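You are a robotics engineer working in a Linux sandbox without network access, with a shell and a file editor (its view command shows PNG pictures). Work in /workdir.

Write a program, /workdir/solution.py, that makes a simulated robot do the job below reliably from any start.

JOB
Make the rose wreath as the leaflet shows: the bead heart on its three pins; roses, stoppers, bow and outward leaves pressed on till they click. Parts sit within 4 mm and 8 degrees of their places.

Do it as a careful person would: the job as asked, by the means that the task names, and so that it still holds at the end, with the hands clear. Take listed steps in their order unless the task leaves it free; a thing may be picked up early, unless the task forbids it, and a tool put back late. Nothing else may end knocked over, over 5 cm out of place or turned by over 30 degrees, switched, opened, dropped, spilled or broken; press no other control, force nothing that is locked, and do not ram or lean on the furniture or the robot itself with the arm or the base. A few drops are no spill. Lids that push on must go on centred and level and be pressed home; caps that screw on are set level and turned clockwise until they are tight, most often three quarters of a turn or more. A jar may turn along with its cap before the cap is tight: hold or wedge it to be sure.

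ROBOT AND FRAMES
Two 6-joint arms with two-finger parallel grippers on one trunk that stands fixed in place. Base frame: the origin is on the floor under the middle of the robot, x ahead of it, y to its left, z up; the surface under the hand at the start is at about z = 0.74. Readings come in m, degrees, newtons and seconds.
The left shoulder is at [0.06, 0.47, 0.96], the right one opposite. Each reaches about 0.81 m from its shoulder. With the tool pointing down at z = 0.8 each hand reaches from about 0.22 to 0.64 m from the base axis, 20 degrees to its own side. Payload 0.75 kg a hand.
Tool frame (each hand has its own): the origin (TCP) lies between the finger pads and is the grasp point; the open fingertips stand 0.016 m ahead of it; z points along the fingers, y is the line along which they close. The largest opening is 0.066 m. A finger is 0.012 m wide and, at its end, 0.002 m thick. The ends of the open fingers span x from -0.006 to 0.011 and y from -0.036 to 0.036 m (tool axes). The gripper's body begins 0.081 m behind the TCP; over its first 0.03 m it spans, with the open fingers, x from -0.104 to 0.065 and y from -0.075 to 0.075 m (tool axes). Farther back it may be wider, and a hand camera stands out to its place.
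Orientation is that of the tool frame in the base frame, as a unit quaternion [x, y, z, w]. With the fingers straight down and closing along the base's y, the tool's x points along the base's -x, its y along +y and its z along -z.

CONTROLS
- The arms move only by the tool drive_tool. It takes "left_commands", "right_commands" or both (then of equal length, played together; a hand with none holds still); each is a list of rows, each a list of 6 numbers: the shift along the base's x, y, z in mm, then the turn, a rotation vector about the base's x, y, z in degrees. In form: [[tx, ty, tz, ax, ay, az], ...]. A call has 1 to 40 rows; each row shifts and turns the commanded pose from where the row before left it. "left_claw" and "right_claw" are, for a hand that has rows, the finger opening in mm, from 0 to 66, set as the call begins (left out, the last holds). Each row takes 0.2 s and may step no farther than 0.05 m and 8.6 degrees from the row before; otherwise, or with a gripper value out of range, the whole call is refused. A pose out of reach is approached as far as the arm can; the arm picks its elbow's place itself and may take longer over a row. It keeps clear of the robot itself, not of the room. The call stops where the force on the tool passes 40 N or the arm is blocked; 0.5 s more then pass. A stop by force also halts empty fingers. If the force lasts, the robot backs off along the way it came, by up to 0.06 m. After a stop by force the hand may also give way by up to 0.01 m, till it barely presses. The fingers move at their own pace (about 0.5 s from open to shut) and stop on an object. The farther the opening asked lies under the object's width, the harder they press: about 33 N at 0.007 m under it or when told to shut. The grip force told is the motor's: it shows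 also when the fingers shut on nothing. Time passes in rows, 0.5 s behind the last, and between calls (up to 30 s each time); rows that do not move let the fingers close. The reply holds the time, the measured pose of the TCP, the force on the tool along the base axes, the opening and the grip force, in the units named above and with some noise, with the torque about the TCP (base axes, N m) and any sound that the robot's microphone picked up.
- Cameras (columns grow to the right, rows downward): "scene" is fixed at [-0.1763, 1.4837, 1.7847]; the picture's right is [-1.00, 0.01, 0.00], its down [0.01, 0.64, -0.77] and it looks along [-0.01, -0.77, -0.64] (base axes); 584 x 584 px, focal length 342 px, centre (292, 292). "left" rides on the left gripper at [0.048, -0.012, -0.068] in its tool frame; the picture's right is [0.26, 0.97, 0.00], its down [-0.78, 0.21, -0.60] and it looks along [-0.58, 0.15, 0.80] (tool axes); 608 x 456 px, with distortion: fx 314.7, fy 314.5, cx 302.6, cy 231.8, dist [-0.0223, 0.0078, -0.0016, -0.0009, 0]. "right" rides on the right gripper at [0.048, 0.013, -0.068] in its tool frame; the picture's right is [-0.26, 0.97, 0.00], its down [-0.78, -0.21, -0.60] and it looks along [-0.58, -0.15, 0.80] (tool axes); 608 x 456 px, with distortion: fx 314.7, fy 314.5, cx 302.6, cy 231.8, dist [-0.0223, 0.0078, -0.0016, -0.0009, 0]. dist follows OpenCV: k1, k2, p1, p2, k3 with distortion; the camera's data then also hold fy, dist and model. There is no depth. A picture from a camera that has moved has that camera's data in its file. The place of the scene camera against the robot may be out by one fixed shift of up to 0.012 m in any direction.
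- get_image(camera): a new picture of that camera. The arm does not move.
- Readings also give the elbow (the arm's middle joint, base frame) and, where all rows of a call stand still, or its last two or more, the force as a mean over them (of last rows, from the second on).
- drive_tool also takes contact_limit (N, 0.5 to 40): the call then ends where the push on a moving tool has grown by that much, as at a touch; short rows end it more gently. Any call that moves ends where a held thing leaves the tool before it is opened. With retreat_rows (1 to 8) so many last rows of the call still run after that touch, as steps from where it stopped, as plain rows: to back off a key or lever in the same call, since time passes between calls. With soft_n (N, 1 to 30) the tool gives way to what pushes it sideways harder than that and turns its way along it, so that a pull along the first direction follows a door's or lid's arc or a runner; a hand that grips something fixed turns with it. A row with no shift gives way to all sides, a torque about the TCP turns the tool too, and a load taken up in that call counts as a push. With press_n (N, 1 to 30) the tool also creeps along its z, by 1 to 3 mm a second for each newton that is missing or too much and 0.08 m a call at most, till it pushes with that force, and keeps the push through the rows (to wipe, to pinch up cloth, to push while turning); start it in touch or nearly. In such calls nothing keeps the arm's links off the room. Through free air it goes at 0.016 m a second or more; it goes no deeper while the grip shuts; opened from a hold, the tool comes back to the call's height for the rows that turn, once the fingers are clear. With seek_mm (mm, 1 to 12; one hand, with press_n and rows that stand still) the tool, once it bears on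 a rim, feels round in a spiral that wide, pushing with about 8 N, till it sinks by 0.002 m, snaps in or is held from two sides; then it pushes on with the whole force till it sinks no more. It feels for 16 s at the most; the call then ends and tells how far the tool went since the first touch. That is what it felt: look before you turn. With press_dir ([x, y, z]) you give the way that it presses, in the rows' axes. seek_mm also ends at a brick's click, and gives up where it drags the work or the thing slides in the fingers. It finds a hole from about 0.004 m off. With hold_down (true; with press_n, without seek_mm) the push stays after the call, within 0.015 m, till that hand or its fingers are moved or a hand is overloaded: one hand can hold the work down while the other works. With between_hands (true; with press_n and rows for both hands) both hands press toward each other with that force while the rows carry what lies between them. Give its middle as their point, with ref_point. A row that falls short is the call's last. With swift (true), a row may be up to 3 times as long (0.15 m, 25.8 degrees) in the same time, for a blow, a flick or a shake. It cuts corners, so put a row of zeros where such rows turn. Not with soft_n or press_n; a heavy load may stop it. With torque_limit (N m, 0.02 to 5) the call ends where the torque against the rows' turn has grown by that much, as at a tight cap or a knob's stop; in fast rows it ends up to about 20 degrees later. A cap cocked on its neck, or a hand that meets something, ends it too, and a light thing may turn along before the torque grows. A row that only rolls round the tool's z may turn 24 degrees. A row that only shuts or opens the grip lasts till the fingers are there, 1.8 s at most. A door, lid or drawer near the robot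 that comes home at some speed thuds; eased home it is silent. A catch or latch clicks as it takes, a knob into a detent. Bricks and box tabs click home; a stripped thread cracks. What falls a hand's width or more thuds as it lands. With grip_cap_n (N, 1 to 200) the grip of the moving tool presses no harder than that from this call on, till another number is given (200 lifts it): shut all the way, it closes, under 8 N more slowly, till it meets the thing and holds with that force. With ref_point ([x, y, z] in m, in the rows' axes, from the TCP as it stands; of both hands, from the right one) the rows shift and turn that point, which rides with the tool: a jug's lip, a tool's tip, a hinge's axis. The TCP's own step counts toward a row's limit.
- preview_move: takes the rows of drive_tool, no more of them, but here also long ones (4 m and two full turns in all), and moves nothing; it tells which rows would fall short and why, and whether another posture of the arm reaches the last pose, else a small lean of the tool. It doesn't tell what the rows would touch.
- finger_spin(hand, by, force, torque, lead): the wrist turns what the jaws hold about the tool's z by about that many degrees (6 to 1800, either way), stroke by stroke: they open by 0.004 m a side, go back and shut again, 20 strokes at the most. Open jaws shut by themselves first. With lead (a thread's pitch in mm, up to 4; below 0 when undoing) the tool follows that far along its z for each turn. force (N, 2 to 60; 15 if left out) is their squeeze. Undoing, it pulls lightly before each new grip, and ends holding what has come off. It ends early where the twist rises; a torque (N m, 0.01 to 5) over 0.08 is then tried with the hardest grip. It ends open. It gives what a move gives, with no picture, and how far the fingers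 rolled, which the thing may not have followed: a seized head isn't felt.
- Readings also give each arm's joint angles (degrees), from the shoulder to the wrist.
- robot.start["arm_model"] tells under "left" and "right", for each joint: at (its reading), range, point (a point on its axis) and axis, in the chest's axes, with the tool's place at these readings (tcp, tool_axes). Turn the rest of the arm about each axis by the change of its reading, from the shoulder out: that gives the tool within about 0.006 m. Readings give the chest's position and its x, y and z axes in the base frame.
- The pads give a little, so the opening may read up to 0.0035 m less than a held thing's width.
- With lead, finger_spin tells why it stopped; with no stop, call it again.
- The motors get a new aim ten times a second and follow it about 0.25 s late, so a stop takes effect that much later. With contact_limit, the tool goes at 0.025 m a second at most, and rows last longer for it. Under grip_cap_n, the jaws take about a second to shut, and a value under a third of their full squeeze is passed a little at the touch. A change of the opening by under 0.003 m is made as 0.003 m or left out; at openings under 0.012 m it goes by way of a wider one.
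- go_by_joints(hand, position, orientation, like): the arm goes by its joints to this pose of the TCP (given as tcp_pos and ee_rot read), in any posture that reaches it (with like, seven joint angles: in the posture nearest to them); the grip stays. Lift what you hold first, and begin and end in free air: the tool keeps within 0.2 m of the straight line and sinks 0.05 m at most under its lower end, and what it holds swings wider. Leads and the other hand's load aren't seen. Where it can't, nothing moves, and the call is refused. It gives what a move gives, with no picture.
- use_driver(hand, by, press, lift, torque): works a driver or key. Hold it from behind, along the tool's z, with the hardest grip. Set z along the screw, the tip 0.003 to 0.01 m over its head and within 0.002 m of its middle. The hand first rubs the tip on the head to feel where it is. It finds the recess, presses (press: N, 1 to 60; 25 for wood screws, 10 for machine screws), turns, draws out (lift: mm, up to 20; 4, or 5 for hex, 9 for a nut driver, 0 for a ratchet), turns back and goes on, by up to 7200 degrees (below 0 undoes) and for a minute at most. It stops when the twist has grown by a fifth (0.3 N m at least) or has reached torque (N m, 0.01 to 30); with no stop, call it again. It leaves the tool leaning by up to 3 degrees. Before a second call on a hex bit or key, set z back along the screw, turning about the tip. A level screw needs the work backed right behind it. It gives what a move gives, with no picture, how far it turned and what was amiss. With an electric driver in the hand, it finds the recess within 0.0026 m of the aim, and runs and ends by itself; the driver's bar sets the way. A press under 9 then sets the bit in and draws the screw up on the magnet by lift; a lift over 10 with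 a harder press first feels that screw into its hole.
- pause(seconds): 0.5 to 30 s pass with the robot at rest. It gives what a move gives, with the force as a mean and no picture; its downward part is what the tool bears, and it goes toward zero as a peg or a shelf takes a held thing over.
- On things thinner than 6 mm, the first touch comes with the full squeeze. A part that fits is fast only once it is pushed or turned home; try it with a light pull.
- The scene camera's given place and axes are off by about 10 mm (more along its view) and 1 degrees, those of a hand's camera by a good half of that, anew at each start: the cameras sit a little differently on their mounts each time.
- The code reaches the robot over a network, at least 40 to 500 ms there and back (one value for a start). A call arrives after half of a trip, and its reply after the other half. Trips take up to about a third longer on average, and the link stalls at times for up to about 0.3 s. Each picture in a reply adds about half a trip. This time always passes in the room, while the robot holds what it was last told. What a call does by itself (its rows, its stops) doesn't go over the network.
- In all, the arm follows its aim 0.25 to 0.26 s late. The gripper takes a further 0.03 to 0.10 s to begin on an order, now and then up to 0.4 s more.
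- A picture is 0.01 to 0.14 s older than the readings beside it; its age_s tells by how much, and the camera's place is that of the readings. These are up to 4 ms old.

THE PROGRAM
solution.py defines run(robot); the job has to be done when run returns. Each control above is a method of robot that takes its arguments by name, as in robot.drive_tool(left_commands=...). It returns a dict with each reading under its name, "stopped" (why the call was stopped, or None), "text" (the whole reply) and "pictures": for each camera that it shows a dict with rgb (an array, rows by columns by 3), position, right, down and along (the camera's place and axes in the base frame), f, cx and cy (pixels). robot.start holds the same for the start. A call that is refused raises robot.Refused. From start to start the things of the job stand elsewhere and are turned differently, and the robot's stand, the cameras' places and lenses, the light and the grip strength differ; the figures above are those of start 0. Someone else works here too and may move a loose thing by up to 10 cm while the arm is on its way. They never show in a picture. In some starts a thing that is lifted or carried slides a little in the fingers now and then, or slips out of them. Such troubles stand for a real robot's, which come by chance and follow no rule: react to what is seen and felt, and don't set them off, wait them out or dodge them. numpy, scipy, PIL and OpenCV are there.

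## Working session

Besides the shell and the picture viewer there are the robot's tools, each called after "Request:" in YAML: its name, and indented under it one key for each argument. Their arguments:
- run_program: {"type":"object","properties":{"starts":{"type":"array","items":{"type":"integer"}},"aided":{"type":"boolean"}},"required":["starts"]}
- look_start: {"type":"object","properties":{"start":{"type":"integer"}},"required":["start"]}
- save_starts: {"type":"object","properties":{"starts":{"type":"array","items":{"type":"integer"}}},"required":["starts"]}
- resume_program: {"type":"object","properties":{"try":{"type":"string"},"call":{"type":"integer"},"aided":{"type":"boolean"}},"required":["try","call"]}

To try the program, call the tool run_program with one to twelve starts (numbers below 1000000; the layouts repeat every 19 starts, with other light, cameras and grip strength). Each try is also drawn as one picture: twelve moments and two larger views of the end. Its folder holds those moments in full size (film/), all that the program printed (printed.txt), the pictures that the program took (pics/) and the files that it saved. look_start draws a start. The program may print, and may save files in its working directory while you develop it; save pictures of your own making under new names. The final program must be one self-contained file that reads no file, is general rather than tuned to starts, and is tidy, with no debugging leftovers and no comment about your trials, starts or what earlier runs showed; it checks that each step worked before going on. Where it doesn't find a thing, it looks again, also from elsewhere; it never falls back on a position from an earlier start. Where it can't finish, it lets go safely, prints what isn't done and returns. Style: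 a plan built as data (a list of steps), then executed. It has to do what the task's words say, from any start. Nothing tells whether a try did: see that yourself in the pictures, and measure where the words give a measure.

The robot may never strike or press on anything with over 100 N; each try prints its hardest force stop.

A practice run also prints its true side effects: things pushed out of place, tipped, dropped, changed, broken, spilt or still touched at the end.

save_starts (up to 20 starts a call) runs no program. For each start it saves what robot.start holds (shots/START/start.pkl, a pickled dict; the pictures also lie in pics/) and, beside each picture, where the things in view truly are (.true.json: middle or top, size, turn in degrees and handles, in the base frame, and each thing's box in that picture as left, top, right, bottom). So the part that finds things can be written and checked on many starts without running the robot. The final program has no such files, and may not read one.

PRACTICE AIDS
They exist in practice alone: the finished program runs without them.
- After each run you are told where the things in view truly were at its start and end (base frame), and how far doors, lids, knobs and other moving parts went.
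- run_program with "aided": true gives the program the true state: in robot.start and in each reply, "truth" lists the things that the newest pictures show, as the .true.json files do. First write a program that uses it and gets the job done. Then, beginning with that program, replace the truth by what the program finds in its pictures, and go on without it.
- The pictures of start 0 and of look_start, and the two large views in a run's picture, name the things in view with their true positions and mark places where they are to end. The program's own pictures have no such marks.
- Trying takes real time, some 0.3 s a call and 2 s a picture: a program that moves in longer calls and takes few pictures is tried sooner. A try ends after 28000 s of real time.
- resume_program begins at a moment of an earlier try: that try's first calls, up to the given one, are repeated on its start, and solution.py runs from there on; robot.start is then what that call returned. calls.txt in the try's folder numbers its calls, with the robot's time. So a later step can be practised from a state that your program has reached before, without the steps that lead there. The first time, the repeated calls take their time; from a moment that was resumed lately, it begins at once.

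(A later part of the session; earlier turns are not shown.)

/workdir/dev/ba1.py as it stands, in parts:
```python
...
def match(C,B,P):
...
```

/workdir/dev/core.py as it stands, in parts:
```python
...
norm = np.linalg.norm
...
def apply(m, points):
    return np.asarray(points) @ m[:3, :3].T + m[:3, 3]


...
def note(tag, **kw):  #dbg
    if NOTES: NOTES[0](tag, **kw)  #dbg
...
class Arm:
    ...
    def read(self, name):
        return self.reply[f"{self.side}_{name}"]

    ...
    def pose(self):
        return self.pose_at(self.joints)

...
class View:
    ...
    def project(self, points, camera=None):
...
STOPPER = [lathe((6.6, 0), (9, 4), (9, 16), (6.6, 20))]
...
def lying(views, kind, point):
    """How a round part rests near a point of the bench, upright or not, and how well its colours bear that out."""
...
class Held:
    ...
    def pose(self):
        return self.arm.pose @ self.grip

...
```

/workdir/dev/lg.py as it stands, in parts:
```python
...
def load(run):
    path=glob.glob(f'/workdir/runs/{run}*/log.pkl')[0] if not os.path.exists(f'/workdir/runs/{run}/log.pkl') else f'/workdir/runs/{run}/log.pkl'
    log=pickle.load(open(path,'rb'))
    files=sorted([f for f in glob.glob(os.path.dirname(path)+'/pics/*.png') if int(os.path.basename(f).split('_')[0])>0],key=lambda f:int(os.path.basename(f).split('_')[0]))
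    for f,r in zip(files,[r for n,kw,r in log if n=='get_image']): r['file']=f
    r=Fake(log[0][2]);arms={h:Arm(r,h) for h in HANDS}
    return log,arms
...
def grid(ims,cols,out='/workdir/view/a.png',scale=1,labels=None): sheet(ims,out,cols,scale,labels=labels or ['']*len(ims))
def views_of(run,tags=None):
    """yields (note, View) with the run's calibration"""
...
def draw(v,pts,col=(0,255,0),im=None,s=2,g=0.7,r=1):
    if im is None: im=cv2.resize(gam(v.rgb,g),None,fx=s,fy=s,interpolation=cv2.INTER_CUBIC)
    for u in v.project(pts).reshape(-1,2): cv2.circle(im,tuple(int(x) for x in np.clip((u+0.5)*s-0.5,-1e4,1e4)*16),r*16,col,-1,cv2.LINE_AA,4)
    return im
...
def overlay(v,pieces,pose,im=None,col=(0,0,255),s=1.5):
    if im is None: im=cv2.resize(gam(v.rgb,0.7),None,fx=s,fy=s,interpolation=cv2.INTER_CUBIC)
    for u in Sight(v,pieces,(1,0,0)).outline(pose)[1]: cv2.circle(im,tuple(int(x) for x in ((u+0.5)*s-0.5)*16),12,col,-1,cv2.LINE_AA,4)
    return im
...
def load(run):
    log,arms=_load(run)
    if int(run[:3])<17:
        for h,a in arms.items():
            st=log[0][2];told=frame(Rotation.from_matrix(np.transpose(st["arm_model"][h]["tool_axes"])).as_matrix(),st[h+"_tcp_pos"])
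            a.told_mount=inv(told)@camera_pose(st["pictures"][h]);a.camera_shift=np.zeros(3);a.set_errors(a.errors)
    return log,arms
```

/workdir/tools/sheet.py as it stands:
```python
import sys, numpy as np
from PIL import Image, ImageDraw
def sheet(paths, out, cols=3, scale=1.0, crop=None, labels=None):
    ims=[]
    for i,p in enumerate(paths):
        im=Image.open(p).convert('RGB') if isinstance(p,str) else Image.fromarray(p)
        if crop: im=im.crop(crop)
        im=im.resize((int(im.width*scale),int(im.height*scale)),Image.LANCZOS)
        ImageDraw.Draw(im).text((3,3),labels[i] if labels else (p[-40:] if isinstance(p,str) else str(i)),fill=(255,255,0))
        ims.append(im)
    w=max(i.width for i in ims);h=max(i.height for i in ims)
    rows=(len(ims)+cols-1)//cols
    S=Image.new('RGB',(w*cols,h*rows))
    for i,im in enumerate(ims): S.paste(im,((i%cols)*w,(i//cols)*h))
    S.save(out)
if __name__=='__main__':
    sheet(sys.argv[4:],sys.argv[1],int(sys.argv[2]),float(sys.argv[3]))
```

```bash
cd /workdir && grep -h -E "EXAMINE|righting|TROUBLE|TEST|truth|^stopper \[" runs/020_start44/out.txt | sed 's/np.float64//g' | cut -c1-170; echo; grep -h -E "EXAMINE st|TROUBLE|^stopper \[" runs/020_start41/out.txt | cut -c1-130
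```

```text
TEST stopper 90 0 5.3
  truth [] 
TEST cream rose 65 0 0.08
  truth [] 
TEST red rose 110 0.03 3.38
  truth [] 
EXAMINE red rose [228.0, -154.0] 3 tilt 62.0 score 0.53 call 199
   righting 1.35 [(24.0), (38.0)] [[234.0, -154.0], [395.0, -264.0]]
EXAMINE red rose [388.07, -268.24] 3 tilt 0.0 score 0.62 call 221
TROUBLE the cream rose is no longer where it was call 295 [(None, 'snap', 0.0595, [0.446, -0.16, 0.821])]
EXAMINE cream rose [466.0, -148.0] 3 tilt 62.0 score 0.69 call 362
   righting 0.06 [(18.0), (44.0)] [[466.0, -149.0], [348.0, -264.0]]
EXAMINE cream rose [340.61, -266.87] 3 tilt 0.0 score 0.69 call 384
stopper [123.0, 0.0] left from [532.0, 432.0] cost 4.09 lean 16.0 via None call 631
stopper [-46.0, 85.0] left from [256.0, 208.0] cost 0.4 lean 0.0 via None call 657
TROUBLE the stopper did not go on its peg call 744 [(None, '', 0.0167, [0.343, 0.146, 0.802])]
stopper [-46.0, 85.0] left from [622.0, 46.0] cost 10.38 lean 37.0 via [228.0, 164.0] call 775
stopper [-46.0, 85.0] left from [227.52, 164.65] cost 1.74 lean 8.0 via None call 794
EXAMINE stopper [250.0, 208.0] 3 tilt 90.0 score 0.89 call 830
   righting 19.93 [(6.0), (6.0)] [[251.0, 205.0], [313.0, -63.0]]
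TROUBLE the fingers did not close on the stopper call 839 [(None, 'snap', 0.0213, [0.251, 0.204, 0.763])]
EXAMINE stopper [252.0, 198.0] 3 tilt 90.0 score 0.87 call 877
   righting 12.1 [(42.0), (48.0)] [[256.0, 192.0], [350.0, -178.0]]
EXAMINE stopper [355.11, -189.66] 3 tilt 90.0 score 0.74 call 902
   righting 2.59 [(42.0), (48.0)] [[353.0, -184.0], [302.0, -214.0]]
EXAMINE stopper [294.32, -218.43] 3 tilt 90.0 score 0.69 call 924
   righting 6.06 [(0.0), (0.0)] [[300.0, -207.0], [324.0, -165.0]]
EXAMINE stopper [324.57, -167.63] 3 tilt 90.0 score 0.67 call 946
   righting 6.06 [(0.0), (0.0)] [[331.0, -175.0], [324.0, -170.0]]
EXAMINE stopper [325.35, -167.35] 3 tilt 90.0 score 0.73 call 967
   righting 3.58 [(42.0), (48.0)] [[325.0, -167.0], [302.0, -214.0]]
EXAMINE stopper [295.0, -218.11] 3 tilt 90.0 score 0.76 call 988
   righting 6.06 [(0.0), (0.0)] [[294.0, -221.0], [324.0, -170.0]]
EXAMINE stopper [325.04, -168.05] 3 tilt 90.0 score 0.77 call 1009
   righting 1.04 [(42.0), (48.0)] [[330.0, -163.0], [302.0, -214.0]]
EXAMINE stopper [294.59, -218.25] 3 tilt 90.0 score 0.63 call 1031
   righting 6.06 [(0.0), (0.0)] [[292.0, -217.0], [324.0, -165.0]]
EXAMINE stopper [323.41, -167.96] 3 tilt 90.0 score 0.6 call 1053
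   righting 2.23 [(42.0), (48.0)] [[321.0, -162.0], [302.0, -214.0]]
EXAMINE stopper [294.54, -218.24] 3 tilt 90.0 score 0.63 call 1075
   righting 6.06 [(0.0), (0.0)] [[325.0, -204.0], [324.0, -170.0]]
EXAMINE stopper [323.27, -168.29] 3 tilt 90.0 score 0.79 call 1097
   righting 6.06 [(0.0), (0.0)] [[324.0, -177.0], [324.0, -170.0]]
TROUBLE the fingers did not close on the stopper call 1104 [(None, 'snap', 0.0216, [0.325, -0.176, 0.762])]
EXAMINE stopper [326.0, -178.0] 3 tilt 90.0 score 0.74 call 1143
   righting 6.06 [(0.0), (0.0)] [[329.0, -182.0], [324.0, -165.0]]
EXAMINE stopper [324.27, -167.9] 3 tilt 90.0 score 0.85 call 1164
   righting 1.05 [(42.0), (48.0)] [[327.0, -161.0], [302.0, -214.0]]

stopper [123.0, 0.0] left from [238.0, 212.0] cost 4.25 lean 16.0 via None call 616
TROUBLE the stopper did not go on its peg call 703 [(None, '', 0.0168, [0.509, 0.073, 0.802])]
stopper [123.0, 0.0] left from [252.0, 262.0] cost 5.15 lean 10.0 via None call 736
TROUBLE the fingers did not close on the stopper call 744 [(None, '', 0.0214, [0.256, 0.261, 0.764])]
stopper [123.0, 0.0] left from [656.0, 338.0] cost 11.67 lean 10.0 via None call 773
EXAMINE stopper [254.0, 264.0] 3 tilt 90.0 score 0.9 call 809
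TROUBLE the fingers did not close on the stopper call 815 [(None, 'snap', 0.0212, [0.259, 0.258, 0.76])]
EXAMINE stopper [240.0, 212.0] 3 tilt 90.0 score 0.86 call 853
EXAMINE stopper [276.54, 159.45] 3 tilt 90.0 score 0.9 call 877
EXAMINE stopper [310.27, -204.38] 3 tilt 90.0 score 0.7 call 901
TROUBLE the fingers did not close on the stopper call 907 [(None, 'snap', 0.0214, [0.305, -0.201, 0.76])]
EXAMINE stopper [308.0, -204.0] 3 tilt 90.0 score 0.64 call 946
EXAMINE stopper [279.24, -218.42] 3 tilt 180.0 score 1.45 call 967
EXAMINE stopper [277.5, -218.88] 3 tilt 90.0 score 0.87 call 988
TROUBLE the fingers did not close on the stopper call 995 [(None, 'snap', 0.0212, [0.272, -0.213, 0.763])]
EXAMINE stopper [278.0, -226.0] 3 tilt 90.0 score 0.91 call 1033
EXAMINE stopper [375.67, -204.27] 3 tilt 90.0 score 0.92 call 1054
EXAMINE stopper [279.14, -218.5] 3 tilt 0.0 score 0.58 call 1077
stopper [-46.0, 85.0] right from [277.14, -220.5] cost 5.32 lean 0.0 via [228.0, 4.0] call 1077
stopper [-46.0, 85.0] left from [228.03, 3.39] cost 0.37 lean 0.0 via None call 1094
EXAMINE stopper [256.0, 268.0] 3 tilt 90.0 score 0.94 call 1128
EXAMINE stopper [341.95, -77.12] 3 tilt 90.0 score 0.92 call 1153
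EXAMINE stopper [376.38, -204.7] 3 tilt 90.0 score 0.94 call 1174
EXAMINE stopper [279.14, -218.43] 3 tilt 90.0 score 0.94 call 1197
EXAMINE stopper [375.64, -204.14] 3 tilt 90.0 score 0.9 call 1218
EXAMINE stopper [278.31, -218.45] 3 tilt 90.0 score 0.89 call 1241
EXAMINE stopper [376.28, -204.03] 3 tilt 90.0 score 0.88 call 1262
TROUBLE the fingers did not close on the stopper call 1269 [(None, 'snap', 0.021, [0.371, -0.196, 0.762])]
EXAMINE stopper [370.0, -200.0] 3 tilt 90.0 score 0.77 call 1307
EXAMINE stopper [311.97, -203.19] 3 tilt 90.0 score 0.86 call 1328
EXAMINE stopper [278.08, -217.23] 3 tilt 0.0 score 0.58 call 1349
stopper [-46.0, -85.0] right from [276.08, -219.23] cost 0.4 lean 0.0 via None call 1349
```

```bash
cd /workdir && cat > /tmp/a.py <<'E'
import sys;sys.path.insert(0,'/workdir/dev')
from lg import *
for f in sorted(glob.glob('/workdir/runs/0[12]*/log.pkl')):
    log=pickle.load(open(f,'rb'));kind=None
    for n,kw,r in log:
        if n=='note' and kw['tag']=='shut': kind=kw.get('kind');t0=None;z0=None
        if n=='drive_tool' and kind:
            s='left' if 'left_commands' in kw else 'right'
            if t0 is None: t0=r['clock'];p0=np.array(r[s+'_tcp_pos']);side=s;w0=r[s+'_grip_width']
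            if s!=side: continue
            if kw.get(s+'_claw'): kind=None;continue
            if w0>0.004 and (r[s+'_grip_width']<0.003 or 'left the tool' in (r['stopped'] or '')):
                print(f.split('/')[-2],r['n'],kind,round(r['clock']-t0,1),((r[s+'_tcp_pos']-p0)*1e3).round(),(r['stopped'] or '')[:60],r.get('heard'));kind=None
E
python3 /tmp/a.py
```

```text
014_start16 705 bow 6.4 [ -5. -11. -93.] stopped in row 3 (right hand): the held thing left the tool; None
017_start13 418 bead heart 2.6 [ 23. -36. 114.] stopped in row 6 (left hand): the held thing left the tool;  None
017_start13 562 bead heart 148.7 [-1. -6. 77.] stopped in row 19 (left hand): the held thing left the tool; None
017_start13 600 bead heart 6.3 [ -66. -620.   87.] stopped in row 25 (left hand): the held thing left the tool; thud
017_start2 630 bead heart 148.6 [ 19. -21. 131.] stopped in row 19 (left hand): the held thing left the tool; None
020_start38 546 bead heart 6.3 [ 25. -34. 113.] stopped in row 4 (left hand): the held thing left the tool;  None
020_start42 474 bead heart 2.1 [-0. -1. 61.] stopped in row 6 (left hand): the held thing left the tool;  None
```

```bash
cd /workdir && cat > /tmp/a.py <<'E'
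import sys;sys.path.insert(0,'/workdir/dev')
from lg import *
V,arms,form=views_of('020_start44',('examine',))
V=[v for v in V if v.note['kind']=='stopper']
ims=[];lab=[]
for i in range(0,21,3):
    G=V[i:i+3];pose,score=lying(G,'stopper',G[0].note['point'])
    for v in G:
        im=overlay(v,STOPPER,pose,s=4);im=draw(v,pose[:3,3],im=im,s=4,r=3);c=(v.project(apply(pose,(0,0,0.01)))*4).astype(int)
        ims.append(np.pad(im,((200,200),(200,200),(0,0)))[c[1]+100:c[1]+300,c[0]+100:c[0]+300]);lab.append(f'{v.n} {score:.2f}')
grid(ims,6,labels=lab)
E
python3 /tmp/a.py
```

```text
(no output)
```

View /workdir/view/a.png

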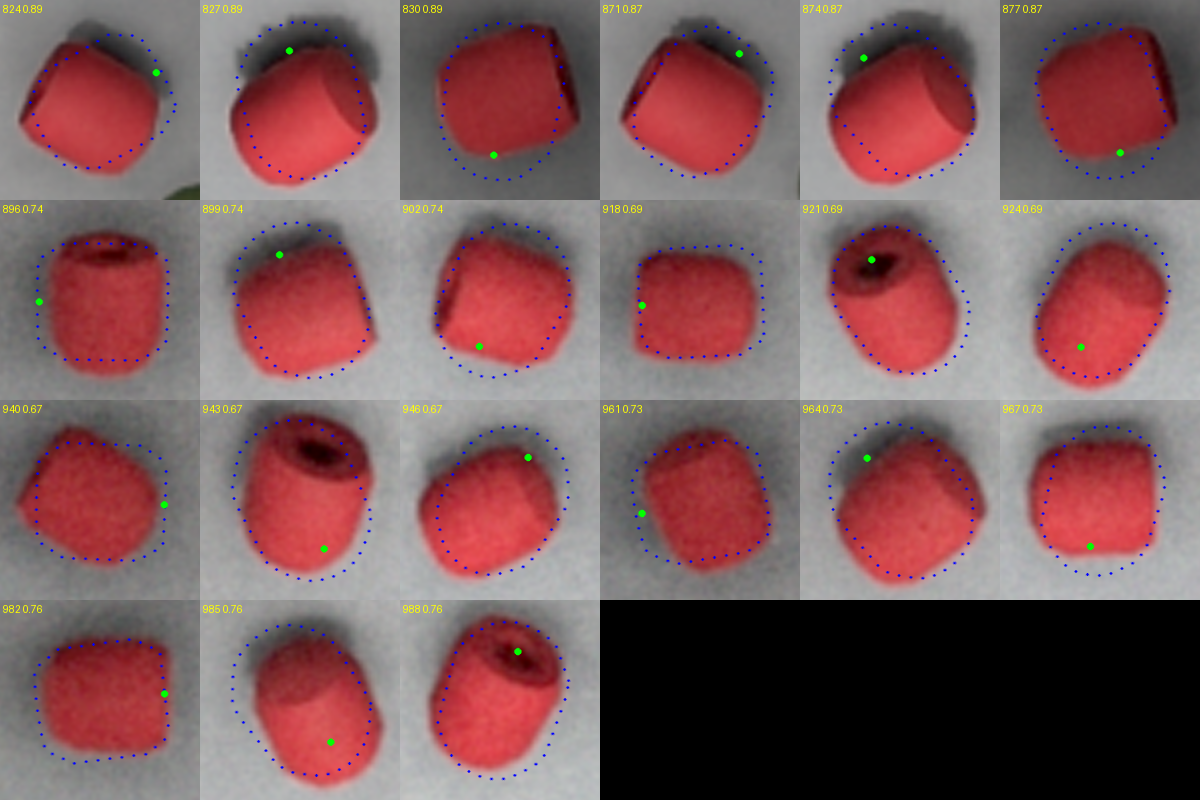

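```bash
cd /workdir && cat > /tmp/a.py <<'E'
import re,glob,numpy as np
num=lambda l:[float(x) for x in re.findall(r'-?\d+\.\d+',l)]
for f in sorted(glob.glob('/workdir/runs/019*/out.txt')+glob.glob('/workdir/runs/020*/out.txt')):
    T=open(f).read();out=[]
    for i,b in enumerate(re.split(r'\n(?=(?:red rose|cream rose|pink rose|stopper|leaf sprig|bow|bead heart) \[)',T)[1:]):
        L=b.split('\n');H=[num(l) for l in L if l.startswith('   held')][:2]
        if H and max(abs(h[2]) for h in H)>1.2: out.append(f"{i}{L[0][:4]}"+'/'.join(f'{h[2]:.1f}' for h in H))
    print(f.split('/')[-2][9:],' '.join(out))
E
python3 /tmp/a.py | cut -c1-330
```

```text
20 
22 
23 17stop-1.4/-1.0 21leaf2.1
24 5crea-1.8/-1.8
25 19leaf2.4 24bow 1.9/2.8
26 1red -2.1/-2.8 24bow -1.8/0.6
28 
29 13pink-3.2/-3.1 25bow -1.8/-1.8
32 15stop-1.3/-0.5 23bow 4.2/1.2
34 
36 14pink1.3/2.0 18stop-1.6/-1.5 20leaf4.0 22leaf1.8/2.2 24bow -2.5/-2.1
37 2crea-3.5
38 11pink2.0/1.4 22leaf-1.7/-1.8
40 17stop1.2/-0.4
41 8pink-5.4/-5.3
42 3crea-4.1/-4.0 12pink-1.9/-1.9 24bow -2.0/-1.9
43 
44 16stop1.5/0.7
46 0red -0.1/-4.4 16stop1.5/-1.8 20leaf-1.3/-1.4
49 15stop-1.6/-1.3 17stop-1.3/-1.4
50 
52 
54 
55 20leaf1.2/1.2 21leaf1.3 23bow -3.2/-2.9
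```

```bash
cd /workdir && cat > /tmp/a.py <<'E'
import re,glob,sys,numpy as np
num=lambda l:[float(x) for x in re.findall(r'-?\d+\.\d+',l)]
for f in sorted(glob.glob(f'/workdir/runs/{sys.argv[1]}*/out.txt')):
    T=open(f).read()
    for i,b in enumerate(re.split(r'\n(?=(?:red rose|cream rose|pink rose|stopper|leaf sprig|bow|bead heart) \[)',T)[1:]):
        L=b.split('\n');P=[num(l) for l in L if l.startswith('   points')]
        if P and (P[0][0]>2.2 or '[140.7, -97.9]' in L[0]):
            m=re.match(r'(\w+).* (\[.*?\]) (left|right) from (\[.*?\]) cost ([\d.]+) lean ([\d.]+)',L[0])
            H=[num(l) for l in L if l.startswith(('   held','   shut'))];R=[num(l)[3:6] for l in L if 'rot [' in l]
            print(f.split('/')[-2][9:],m[1],m[2],m[3][0],'c',m[5],'l',m[6],'err',P[0][0],'q',P[0][4],'|',' '.join(f'{np.linalg.norm(h[3:6]):.1f}q{h[6]:.2f}' for h in H),'| rot',R[0],R[-1],len(R))
E
python3 /tmp/a.py 020
```

```text
38 leaf [140.7, -97.9] l c 4.37 l 8.0 err 0.62 q 0.81 | 1.1q0.49 3.2q0.87 3.6q0.85 | rot [1.2, 1.2, 0.2] [-0.1, -0.4, 0.2] 7
40 leaf [140.7, -97.9] l c 5.55 l 22.0 err 1.57 q 0.94 | 1.8q0.87 0.9q0.87 1.5q0.88 | rot [-0.6, -0.3, 0.0] [-0.6, -0.1, 0.2] 5
40 bow [-126.0, 0.0] r c 6.46 l 0.0 err 2.49 q 0.93 | 2.2q0.80 3.0q0.72 2.9q0.66 | rot [0.7, -0.5, 0.1] [-0.6, 0.0, -0.2] 6
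41 leaf [140.7, -97.9] l c 8.63 l 27.0 err 6.34 q 0.93 | 0.5q0.70 3.6q0.68 8.8q0.80 | rot [-0.5, -0.1, -0.1] [-1.0, 0.4, -0.1] 8
41 bow [-126.0, 0.0] l c 6.32 l 0.0 err 4.9 q 0.93 | 0.4q0.55 1.2q0.31 1.7q0.33 | rot [0.2, -0.0, 0.0] [-0.1, -0.1, 0.2] 4
42 leaf [140.7, -97.9] l c 5.0 l 27.0 err 1.22 q 0.9 | 2.4q0.64 0.1q0.74 0.1q0.76 | rot [-0.8, -0.1, 0.0] [-0.4, 0.6, 0.3] 4
43 leaf [140.7, -97.9] l c 7.93 l 27.0 err 6.48 q 0.94 | 1.1q0.56 3.1q0.77 2.5q0.76 | rot [0.1, -0.2, 0.0] [-0.5, -0.3, 0.5] 4
43 leaf [39.3, -150.1] r c 0.06 l 0.0 err 2.52 q 0.84 | 1.8q0.74 1.6q0.83 1.5q0.84 | rot [0.1, -0.1, 0.2] [0.4, 0.0, -0.3] 5
46 leaf [140.7, -97.9] l c 7.16 l 27.0 err 1.55 q 0.92 | 0.9q0.52 1.8q0.72 1.9q0.73 | rot [0.1, 0.2, -0.1] [-0.5, -0.6, 0.4] 15
46 leaf [39.3, -150.1] r c 0.09 l 0.0 err 2.5 q 0.86 | 1.1q0.87 3.0q0.84 3.0q0.84 | rot [-0.0, 0.2, 0.2] [-0.4, -0.1, 0.3] 10
49 leaf [140.7, -97.9] l c 7.66 l 27.0 err 2.53 q 0.91 | 0.6q0.72 2.9q0.87 2.6q0.85 | rot [0.1, 0.0, 0.0] [-0.4, -0.0, -0.1] 4
50 leaf [140.7, -97.9] l c 8.67 l 27.0 err 2.55 q 0.94 | 1.4q0.76 3.0q0.82 2.5q0.79 | rot [-0.3, -0.2, 0.2] [-0.4, -0.4, 0.1] 3
52 leaf [140.7, -97.9] l c 9.14 l 27.0 err 4.91 q 0.94 | 2.2q0.84 4.9q0.87 5.2q0.88 | rot [0.2, 0.2, -0.2] [-0.1, -0.1, 0.5] 8
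54 leaf [140.7, -97.9] r c 0.68 l 8.0 err 0.75 q 0.85 | 0.3q0.87 0.2q0.90 0.2q0.89 | rot [-0.1, -0.0, 0.1] [0.6, -0.5, -0.5] 5
55 leaf [140.7, -97.9] l c 9.75 l 27.0 err 1.36 q 0.93 | 2.4q0.76 1.1q0.83 0.9q0.85 | rot [-0.3, -0.4, -0.3] [-0.7, 0.9, 0.6] 6
```

```bash
cd /workdir; ls; wc -l src/*.py; cat /tmp/ed.py; cat dev/e8.py
```

```text
dev
pics
runs
shots
solution.py
src
start0
tools
view
   98 src/a_base.py
  174 src/b_arm.py
  112 src/c_view.py
  120 src/d_calib.py
   75 src/e_shapes.py
  232 src/f_find.py
  141 src/g_room.py
  300 src/h_bench.py
  590 src/j_job.py
   31 src/p_plan.py
 1873 total
def sub(path,old,new,count=1):
    s=open(path).read();assert s.count(old)>=1,(path,old);assert count!=1 or s.count(old)==1,(path,old,s.count(old))
    open(path,'w').write(s.replace(old,new))
def between(path,a,b,new):
    s=open(path).read();assert s.count(a)==1,(a,s.count(a));i=s.index(a);j=s.index(b,i+1)
    open(path,'w').write(s[:i]+new+s[j:])
def force(S):
    pass
def go(robot):
    S=this_start()
    if S in FORCED: FORCED[S]()
    do0=Worker.do
    def do(w,step):
        ok=do0(w,step)
        if not ok: say('FAILED',step.kind)
        robot.save(); return ok
    Worker.do=do
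    real_run(robot); w=WORKERS[-1]
    for arm in w.arms:
        for turn,lean in((0,0),(0,25)):
            note('final',form=w.form,slots=[(p.kind,p.slot) for p in w.parts]);w.view_from(arm,apply(w.form,(0.01,0,0.03)),turn,lean,0.3)
    for a in list(w.busy): w.park(a)
def tip_tests(w,tests):
    for kind,tilt,drop in tests:
      try:
        grasp=GRASPS[kind];look=LOOKS[kind];best=None
        ways=np.array([pinching((0,0,grasp.height+0.002),rad(h),rad(l)) for h in([0] if is_round(kind) else (0,180) if kind=='leaf sprig' else (90,270,0,180)) for l in range(-60,61,6)])
        obstacles=w.obstacles();spots=w.free_spots('bow',obstacles)[::8][:14]
        for part in [p for p in w.parts if p.kind==kind and not getattr(p,'used',0)]:
            ob=w.obstacles(part)
            for arm in w.arms:
                tools=part.pose@turns(24 if is_round(kind) else 1)[:,None]@ways;pick=effort(arm,tools,grasp.opening,ob)
                for k in np.flatnonzero(np.isfinite(pick.min(0))):
                    for sg in(1,-1):
                        R=frame(Rotation.from_rotvec(ways[k][:3,1]*rad(tilt)*sg).as_matrix());low=apply(R,np.vstack(look.pieces))[:,2].min()
                        poses=np.array([frame(pos=s[:3,3]) for s in spots])[:,None]@turns(12)@raised(R,-low+drop)
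                        c=effort(arm,poses@ways[k],grasp.opening,obstacles);tot=c.min()+pick[:,k].min()
                        if best is None or tot<best[0]: best=(tot,arm,part,tools[pick[:,k].argmin(),k],poses.reshape(-1,4,4)[c.argmin()],ways[k])
        say('TEST',kind,tilt,drop,best and best[0])
        if best is None or not np.isfinite(best[0]): continue
        _,arm,part,tool,pose,way=best
        held=w.pick(arm,part,tool)
        if held is None: continue
        goal=pose@way
        w.travel(arm,raised(goal,0.05),hang=0.05);arm.glide(raised(goal,0.012),0.01);arm.glide(raised(goal,0.003),0.005,rest=3)
        say('  at',(arm.pose-goal)[:3,3]*1e3,np.degrees(turn_between(goal,arm.pose)),'q',np.degrees(arm.joints),'lean',np.degrees(np.arccos(-tool[2,2])),np.degrees(np.arccos(-goal[2,2])))
        w.let_go(arm,0.066);part.pose=level(*apply(pose,(0,0,0.02))[:2],TABLE,0);part.used=1
        T=[t for t in w.robot.truth or [] if norm(np.array(t['centre'][:2])-part.pose[:2,3])<0.06];say('  truth',[(t['name'],t['centre'],t['size'],t['yaw']) for t in T],arm.sounds[-8:])
        w.robot.save()
      except Trouble as t:
        say('TROUBLE',str(t));w.free_hands()
def tipping(tests):
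    def f():
        c0=Worker.calibrate
        def calibrate(w):
            c0(w);w.survey();tip_tests(w,tests)
        Worker.calibrate=calibrate
    return f
FORCED={41:tipping([('stopper',90,0),('pink rose',110,0.03),('stopper',90,0)]),44:tipping([('stopper',90,0),('cream rose',65,0),('red rose',110,0.03)])}
```

```bash
cd /workdir; cat src/g_room.py
```

```text
# ---------------------------------------------------------------- room for the hand, and ways to hold a part

BENCH = Area((0.1, -0.62), (0.86, 0.8))
PINCH = np.array([0.0025, 0, 0.010])
HOVER = 0.055
LEANS = (-25, -10, 0, 8, 16, 22, 27, 32, 37, 42, 48)
DECK_EDGE, DECK_TOP = 0.18, 0.84
LEAFLET_WIDTH, LEAFLET_HEIGHT, LEAFLET_LEAN = 0.42, 0.27, rad(30)
FORM_POSTS = [(x, y, radius, 0.018) for radius, places in [
    (0.091, mirrored((70, 77))), (0.075, mirrored((15, 45))), (0.07, mirrored((-40, 0))), (0.039, mirrored((-88, 0))),
    (0.017, mirrored((-122, 0)))] for x, y in places]

# How a part is handled: its bulk as upright posts (x, y, radius, top), the width and height of the place where it
# is pinched, the opening to come down with, and the hand's best heading against the part (none if it is round).
Grasp = namedtuple("Grasp", "posts width height opening heading")
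ROSE_GRASP = Grasp([(0, 0, 0.0225, 0.04)], 0.045, 0.026, 0.06, None)
GRASPS = {
    "red rose": ROSE_GRASP, "cream rose": ROSE_GRASP, "pink rose": ROSE_GRASP,
    "stopper": Grasp([(0, 0, 0.009, 0.02)], 0.018, 0.014, 0.033, None),
    "leaf sprig": Grasp([(0, 0, 0.008, 0.019)] + [(x, y, 0.013, 0.011) for x, y in mirrored((20, 10), (35, 12))],
                        0.016, 0.012, 0.034, 0),
    "bow": Grasp([(0, 0, 0.009, 0.02)] + [(x, y, 0.013, 0.012) for x, y in mirrored((0, 18), (0, 32), (-28, 13))],
                 0.018, 0.013, 0.034, 90),
    "bead heart": Grasp([(x, y, *size) for x, y, _ in BEAD_MIDDLES for size in ((0.0072, 0.011), (0.005, 0.015))]
                        + [(x, y, 0.0077, 0.003) for x, y in PINS], 0.015, 0.0098, 0.03, None),
}


@functools.cache
def hand_points(side, opening):
    """Points on the outside of a hand, in the tool's frame."""
    tip, root = FINGER[:4], FINGER[4:8]
    levels = [tip + (root - tip) * share for share in (0, 0.08, 0.18, 0.27, 0.36, 0.46, 0.58, 0.75, 1)]
    finger = np.vstack(levels + [(level[1] + level[3]) / 2 for level in levels]) + (0, opening / 2, 0)
    lens = 13 if side == "right" else -13
    body = [box((-28, 0, 28), range(-75, 76, 25), (-81,)), box((-30, 30), (-75, 0, 75), (-125,))]
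    camera = box((35, 65), (lens - 18, lens, lens + 18), (-68, -82, -100))
    back = [box((-104, -80, -55), (-30, 0, 30), (-92,)), box((-104,), (-30, 0, 30), (-100, -110, -122, -135, -150))]
    return np.vstack([finger, finger * (1, -1, 1), *body, camera, *back])


def hand_shape(side, opening):
    """A hand as convex pieces: its two fingers, and all that lies behind them."""
    points = hand_points(side, opening)
    fingers = [(FINGER + (0, opening / 2, 0)) * (1, way, 1) for way in (1, -1)]
    return fingers + [np.vstack([points[points[:, 2] < -0.06], box((-30, 30), (-45, 45), (-55, -230))])]


def posts_at(posts, pose):
    return [(*apply(pose, (x, y, 0))[:2], radius, pose[2, 3] - TABLE + top) for x, y, radius, top in posts]


class Obstacles:
    """Upright posts and the leaning leaflet. For each level it holds the distance to the nearest post."""

    STEP, LEVELS, FAR = 0.002, 36, 0.03

    def __init__(self, posts, leaflet):
        self.leaflet = leaflet
        self.field = np.full((self.LEVELS, *BENCH.points.shape[:2]), self.FAR, np.float32)
        for x, y, radius, top in posts:
            (i, k), (j, m) = BENCH.cells(np.array([x, y]) + np.array([[-1], [1]]) * (radius + self.FAR))
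            gap = norm(BENCH.points[i:k, j:m] - (x, y), axis=2) - radius
            own = self.field[:min(int(top / self.STEP) + 1, self.LEVELS - 1), i:k, j:m]
            np.minimum(own, gap, out=own)

    def clearance(self, poses, points):
        """For each pose, the least distance of these points of it from any obstacle."""
        x, y, z = np.moveaxis(poses[..., :3, :3] @ points.T + poses[..., :3, 3:], -2, 0)
        levels = np.clip(np.floor((z - TABLE) / self.STEP), 0, self.LEVELS - 1)
        cells = [levels, (x - BENCH.low[0]) / CELL, (y - BENCH.low[1]) / CELL]
        gaps = np.minimum(map_coordinates(self.field, cells, order=1, mode="nearest"), 3 * (z - TABLE))
        if self.leaflet is not None:
            x, y, z = np.moveaxis(apply(inv(self.leaflet), np.stack([x, y, z], -1)), -1, 0)
            ahead = z * np.sin(LEAFLET_LEAN) - x * np.cos(LEAFLET_LEAN)
            gaps = np.minimum(gaps, np.max([ahead, abs(y) - LEAFLET_WIDTH / 2, z - LEAFLET_HEIGHT], 0) - 0.006)
        return gaps.min(-1)


def deck_clearance(told_poses, points):
    """The room to the front of the robot's own deck, from which the arms keep off."""
    x, _, z = np.moveaxis(told_poses[..., :3, :3] @ points.T + told_poses[..., :3, 3:], -2, 0)
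    return np.maximum(x - DECK_EDGE, z - DECK_TOP).min(-1)


def hover(tools):
    """The poses above these and back along the fingers, from which their grasp points are in good view."""
    return frame(tools[..., :3, :3], tools[..., :3, 3] + HOVER * ((0, 0, 1) - tools[..., :3, 2] * (1, 1, 0)))


def pinching(point, heading, lean, roll=0.0):
    return tool_pose(point, heading, lean, roll) @ frame(pos=-PINCH)


@functools.cache
def holds(kind):
    """The tool's poses in the part's frame by which it may be held, and what speaks against each.

    The bead heart is pinched between two beads that lie abreast of its centre of mass, so that it hangs level."""
    grasp, ways = GRASPS[kind], []
    if kind == "bead heart":
        for one, other in zip(BEAD_MIDDLES, np.roll(BEAD_MIDDLES, 1, 0)):
            (x, y, _), along = (one + other) / 2, (other - one) / norm(other - one)
            lever = abs((BEAD_MIDDLES.mean(0) - (x, y, 0)) @ along)
            for way, lean, roll in itertools.product((1, -1), (-10, 0, 10, 20), (-14, -7, 0, 7, 14)):
                if lever < 0.025:
                    point, heading = (x, y, grasp.height + abs(roll) / 7000), np.arctan2(*way * along[1::-1])
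                    ways.append((pinching(point, heading, rad(lean), rad(roll)),
                                 (lever / 0.015) ** 2 + (lean / 15) ** 2 + (roll / 10) ** 2))
    else:
        for heading in [0] if is_round(kind) else range(0, 360, 15):
            askew = 0 if is_round(kind) else abs((heading - grasp.heading + 90) % 180 - 90)
            ways += [(pinching((0, 0, grasp.height + 0.0025 * (askew > 20)), rad(heading), rad(lean)),
                      ((lean - 4) / 18) ** 2 + min(askew / 15, 2.5) ** 2) for lean in LEANS]
    return np.array([pose for pose, _ in ways]), np.array([cost for _, cost in ways])


def is_round(kind):
    return GRASPS[kind].heading is None and kind != "bead heart"


def turns(count):
    return np.array([level(0, 0, 0, yaw) for yaw in np.arange(count) * 2 * np.pi / count])


def effort(arm, tools, opening, obstacles):
    """What speaks against each of these tool poses: joints near their ends, a twisted forearm, little room."""
    margin = np.minimum(arm.margin(tools), arm.margin(hover(tools)))
    joints, points = arm.joints_for(tools), hand_points(arm.side, opening)
    cost = (joints[..., 3] / rad(22)) ** 2 + 3 * np.clip(1 - margin / rad(18), 0, 1) ** 2
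    cost += 10 * np.clip(1 - margin / rad(4), 0, 1) ** 2
    cost[(margin < 0) | (cost > 16)] = np.inf
    able = np.isfinite(cost)
    for some in np.array_split(np.argwhere(able), able.sum() // 2000 + 1):
        some = tuple(some.T)
        for gaps, least in ((obstacles.clearance(tools[some], points), -0.007),
                            (deck_clearance(arm.forward(joints[some]), points), 0.0)):
            cost[some] += np.where(gaps > least, (np.clip(0.008 - gaps, 0, 1) / 0.0033) ** 2, np.inf)
    return cost
```

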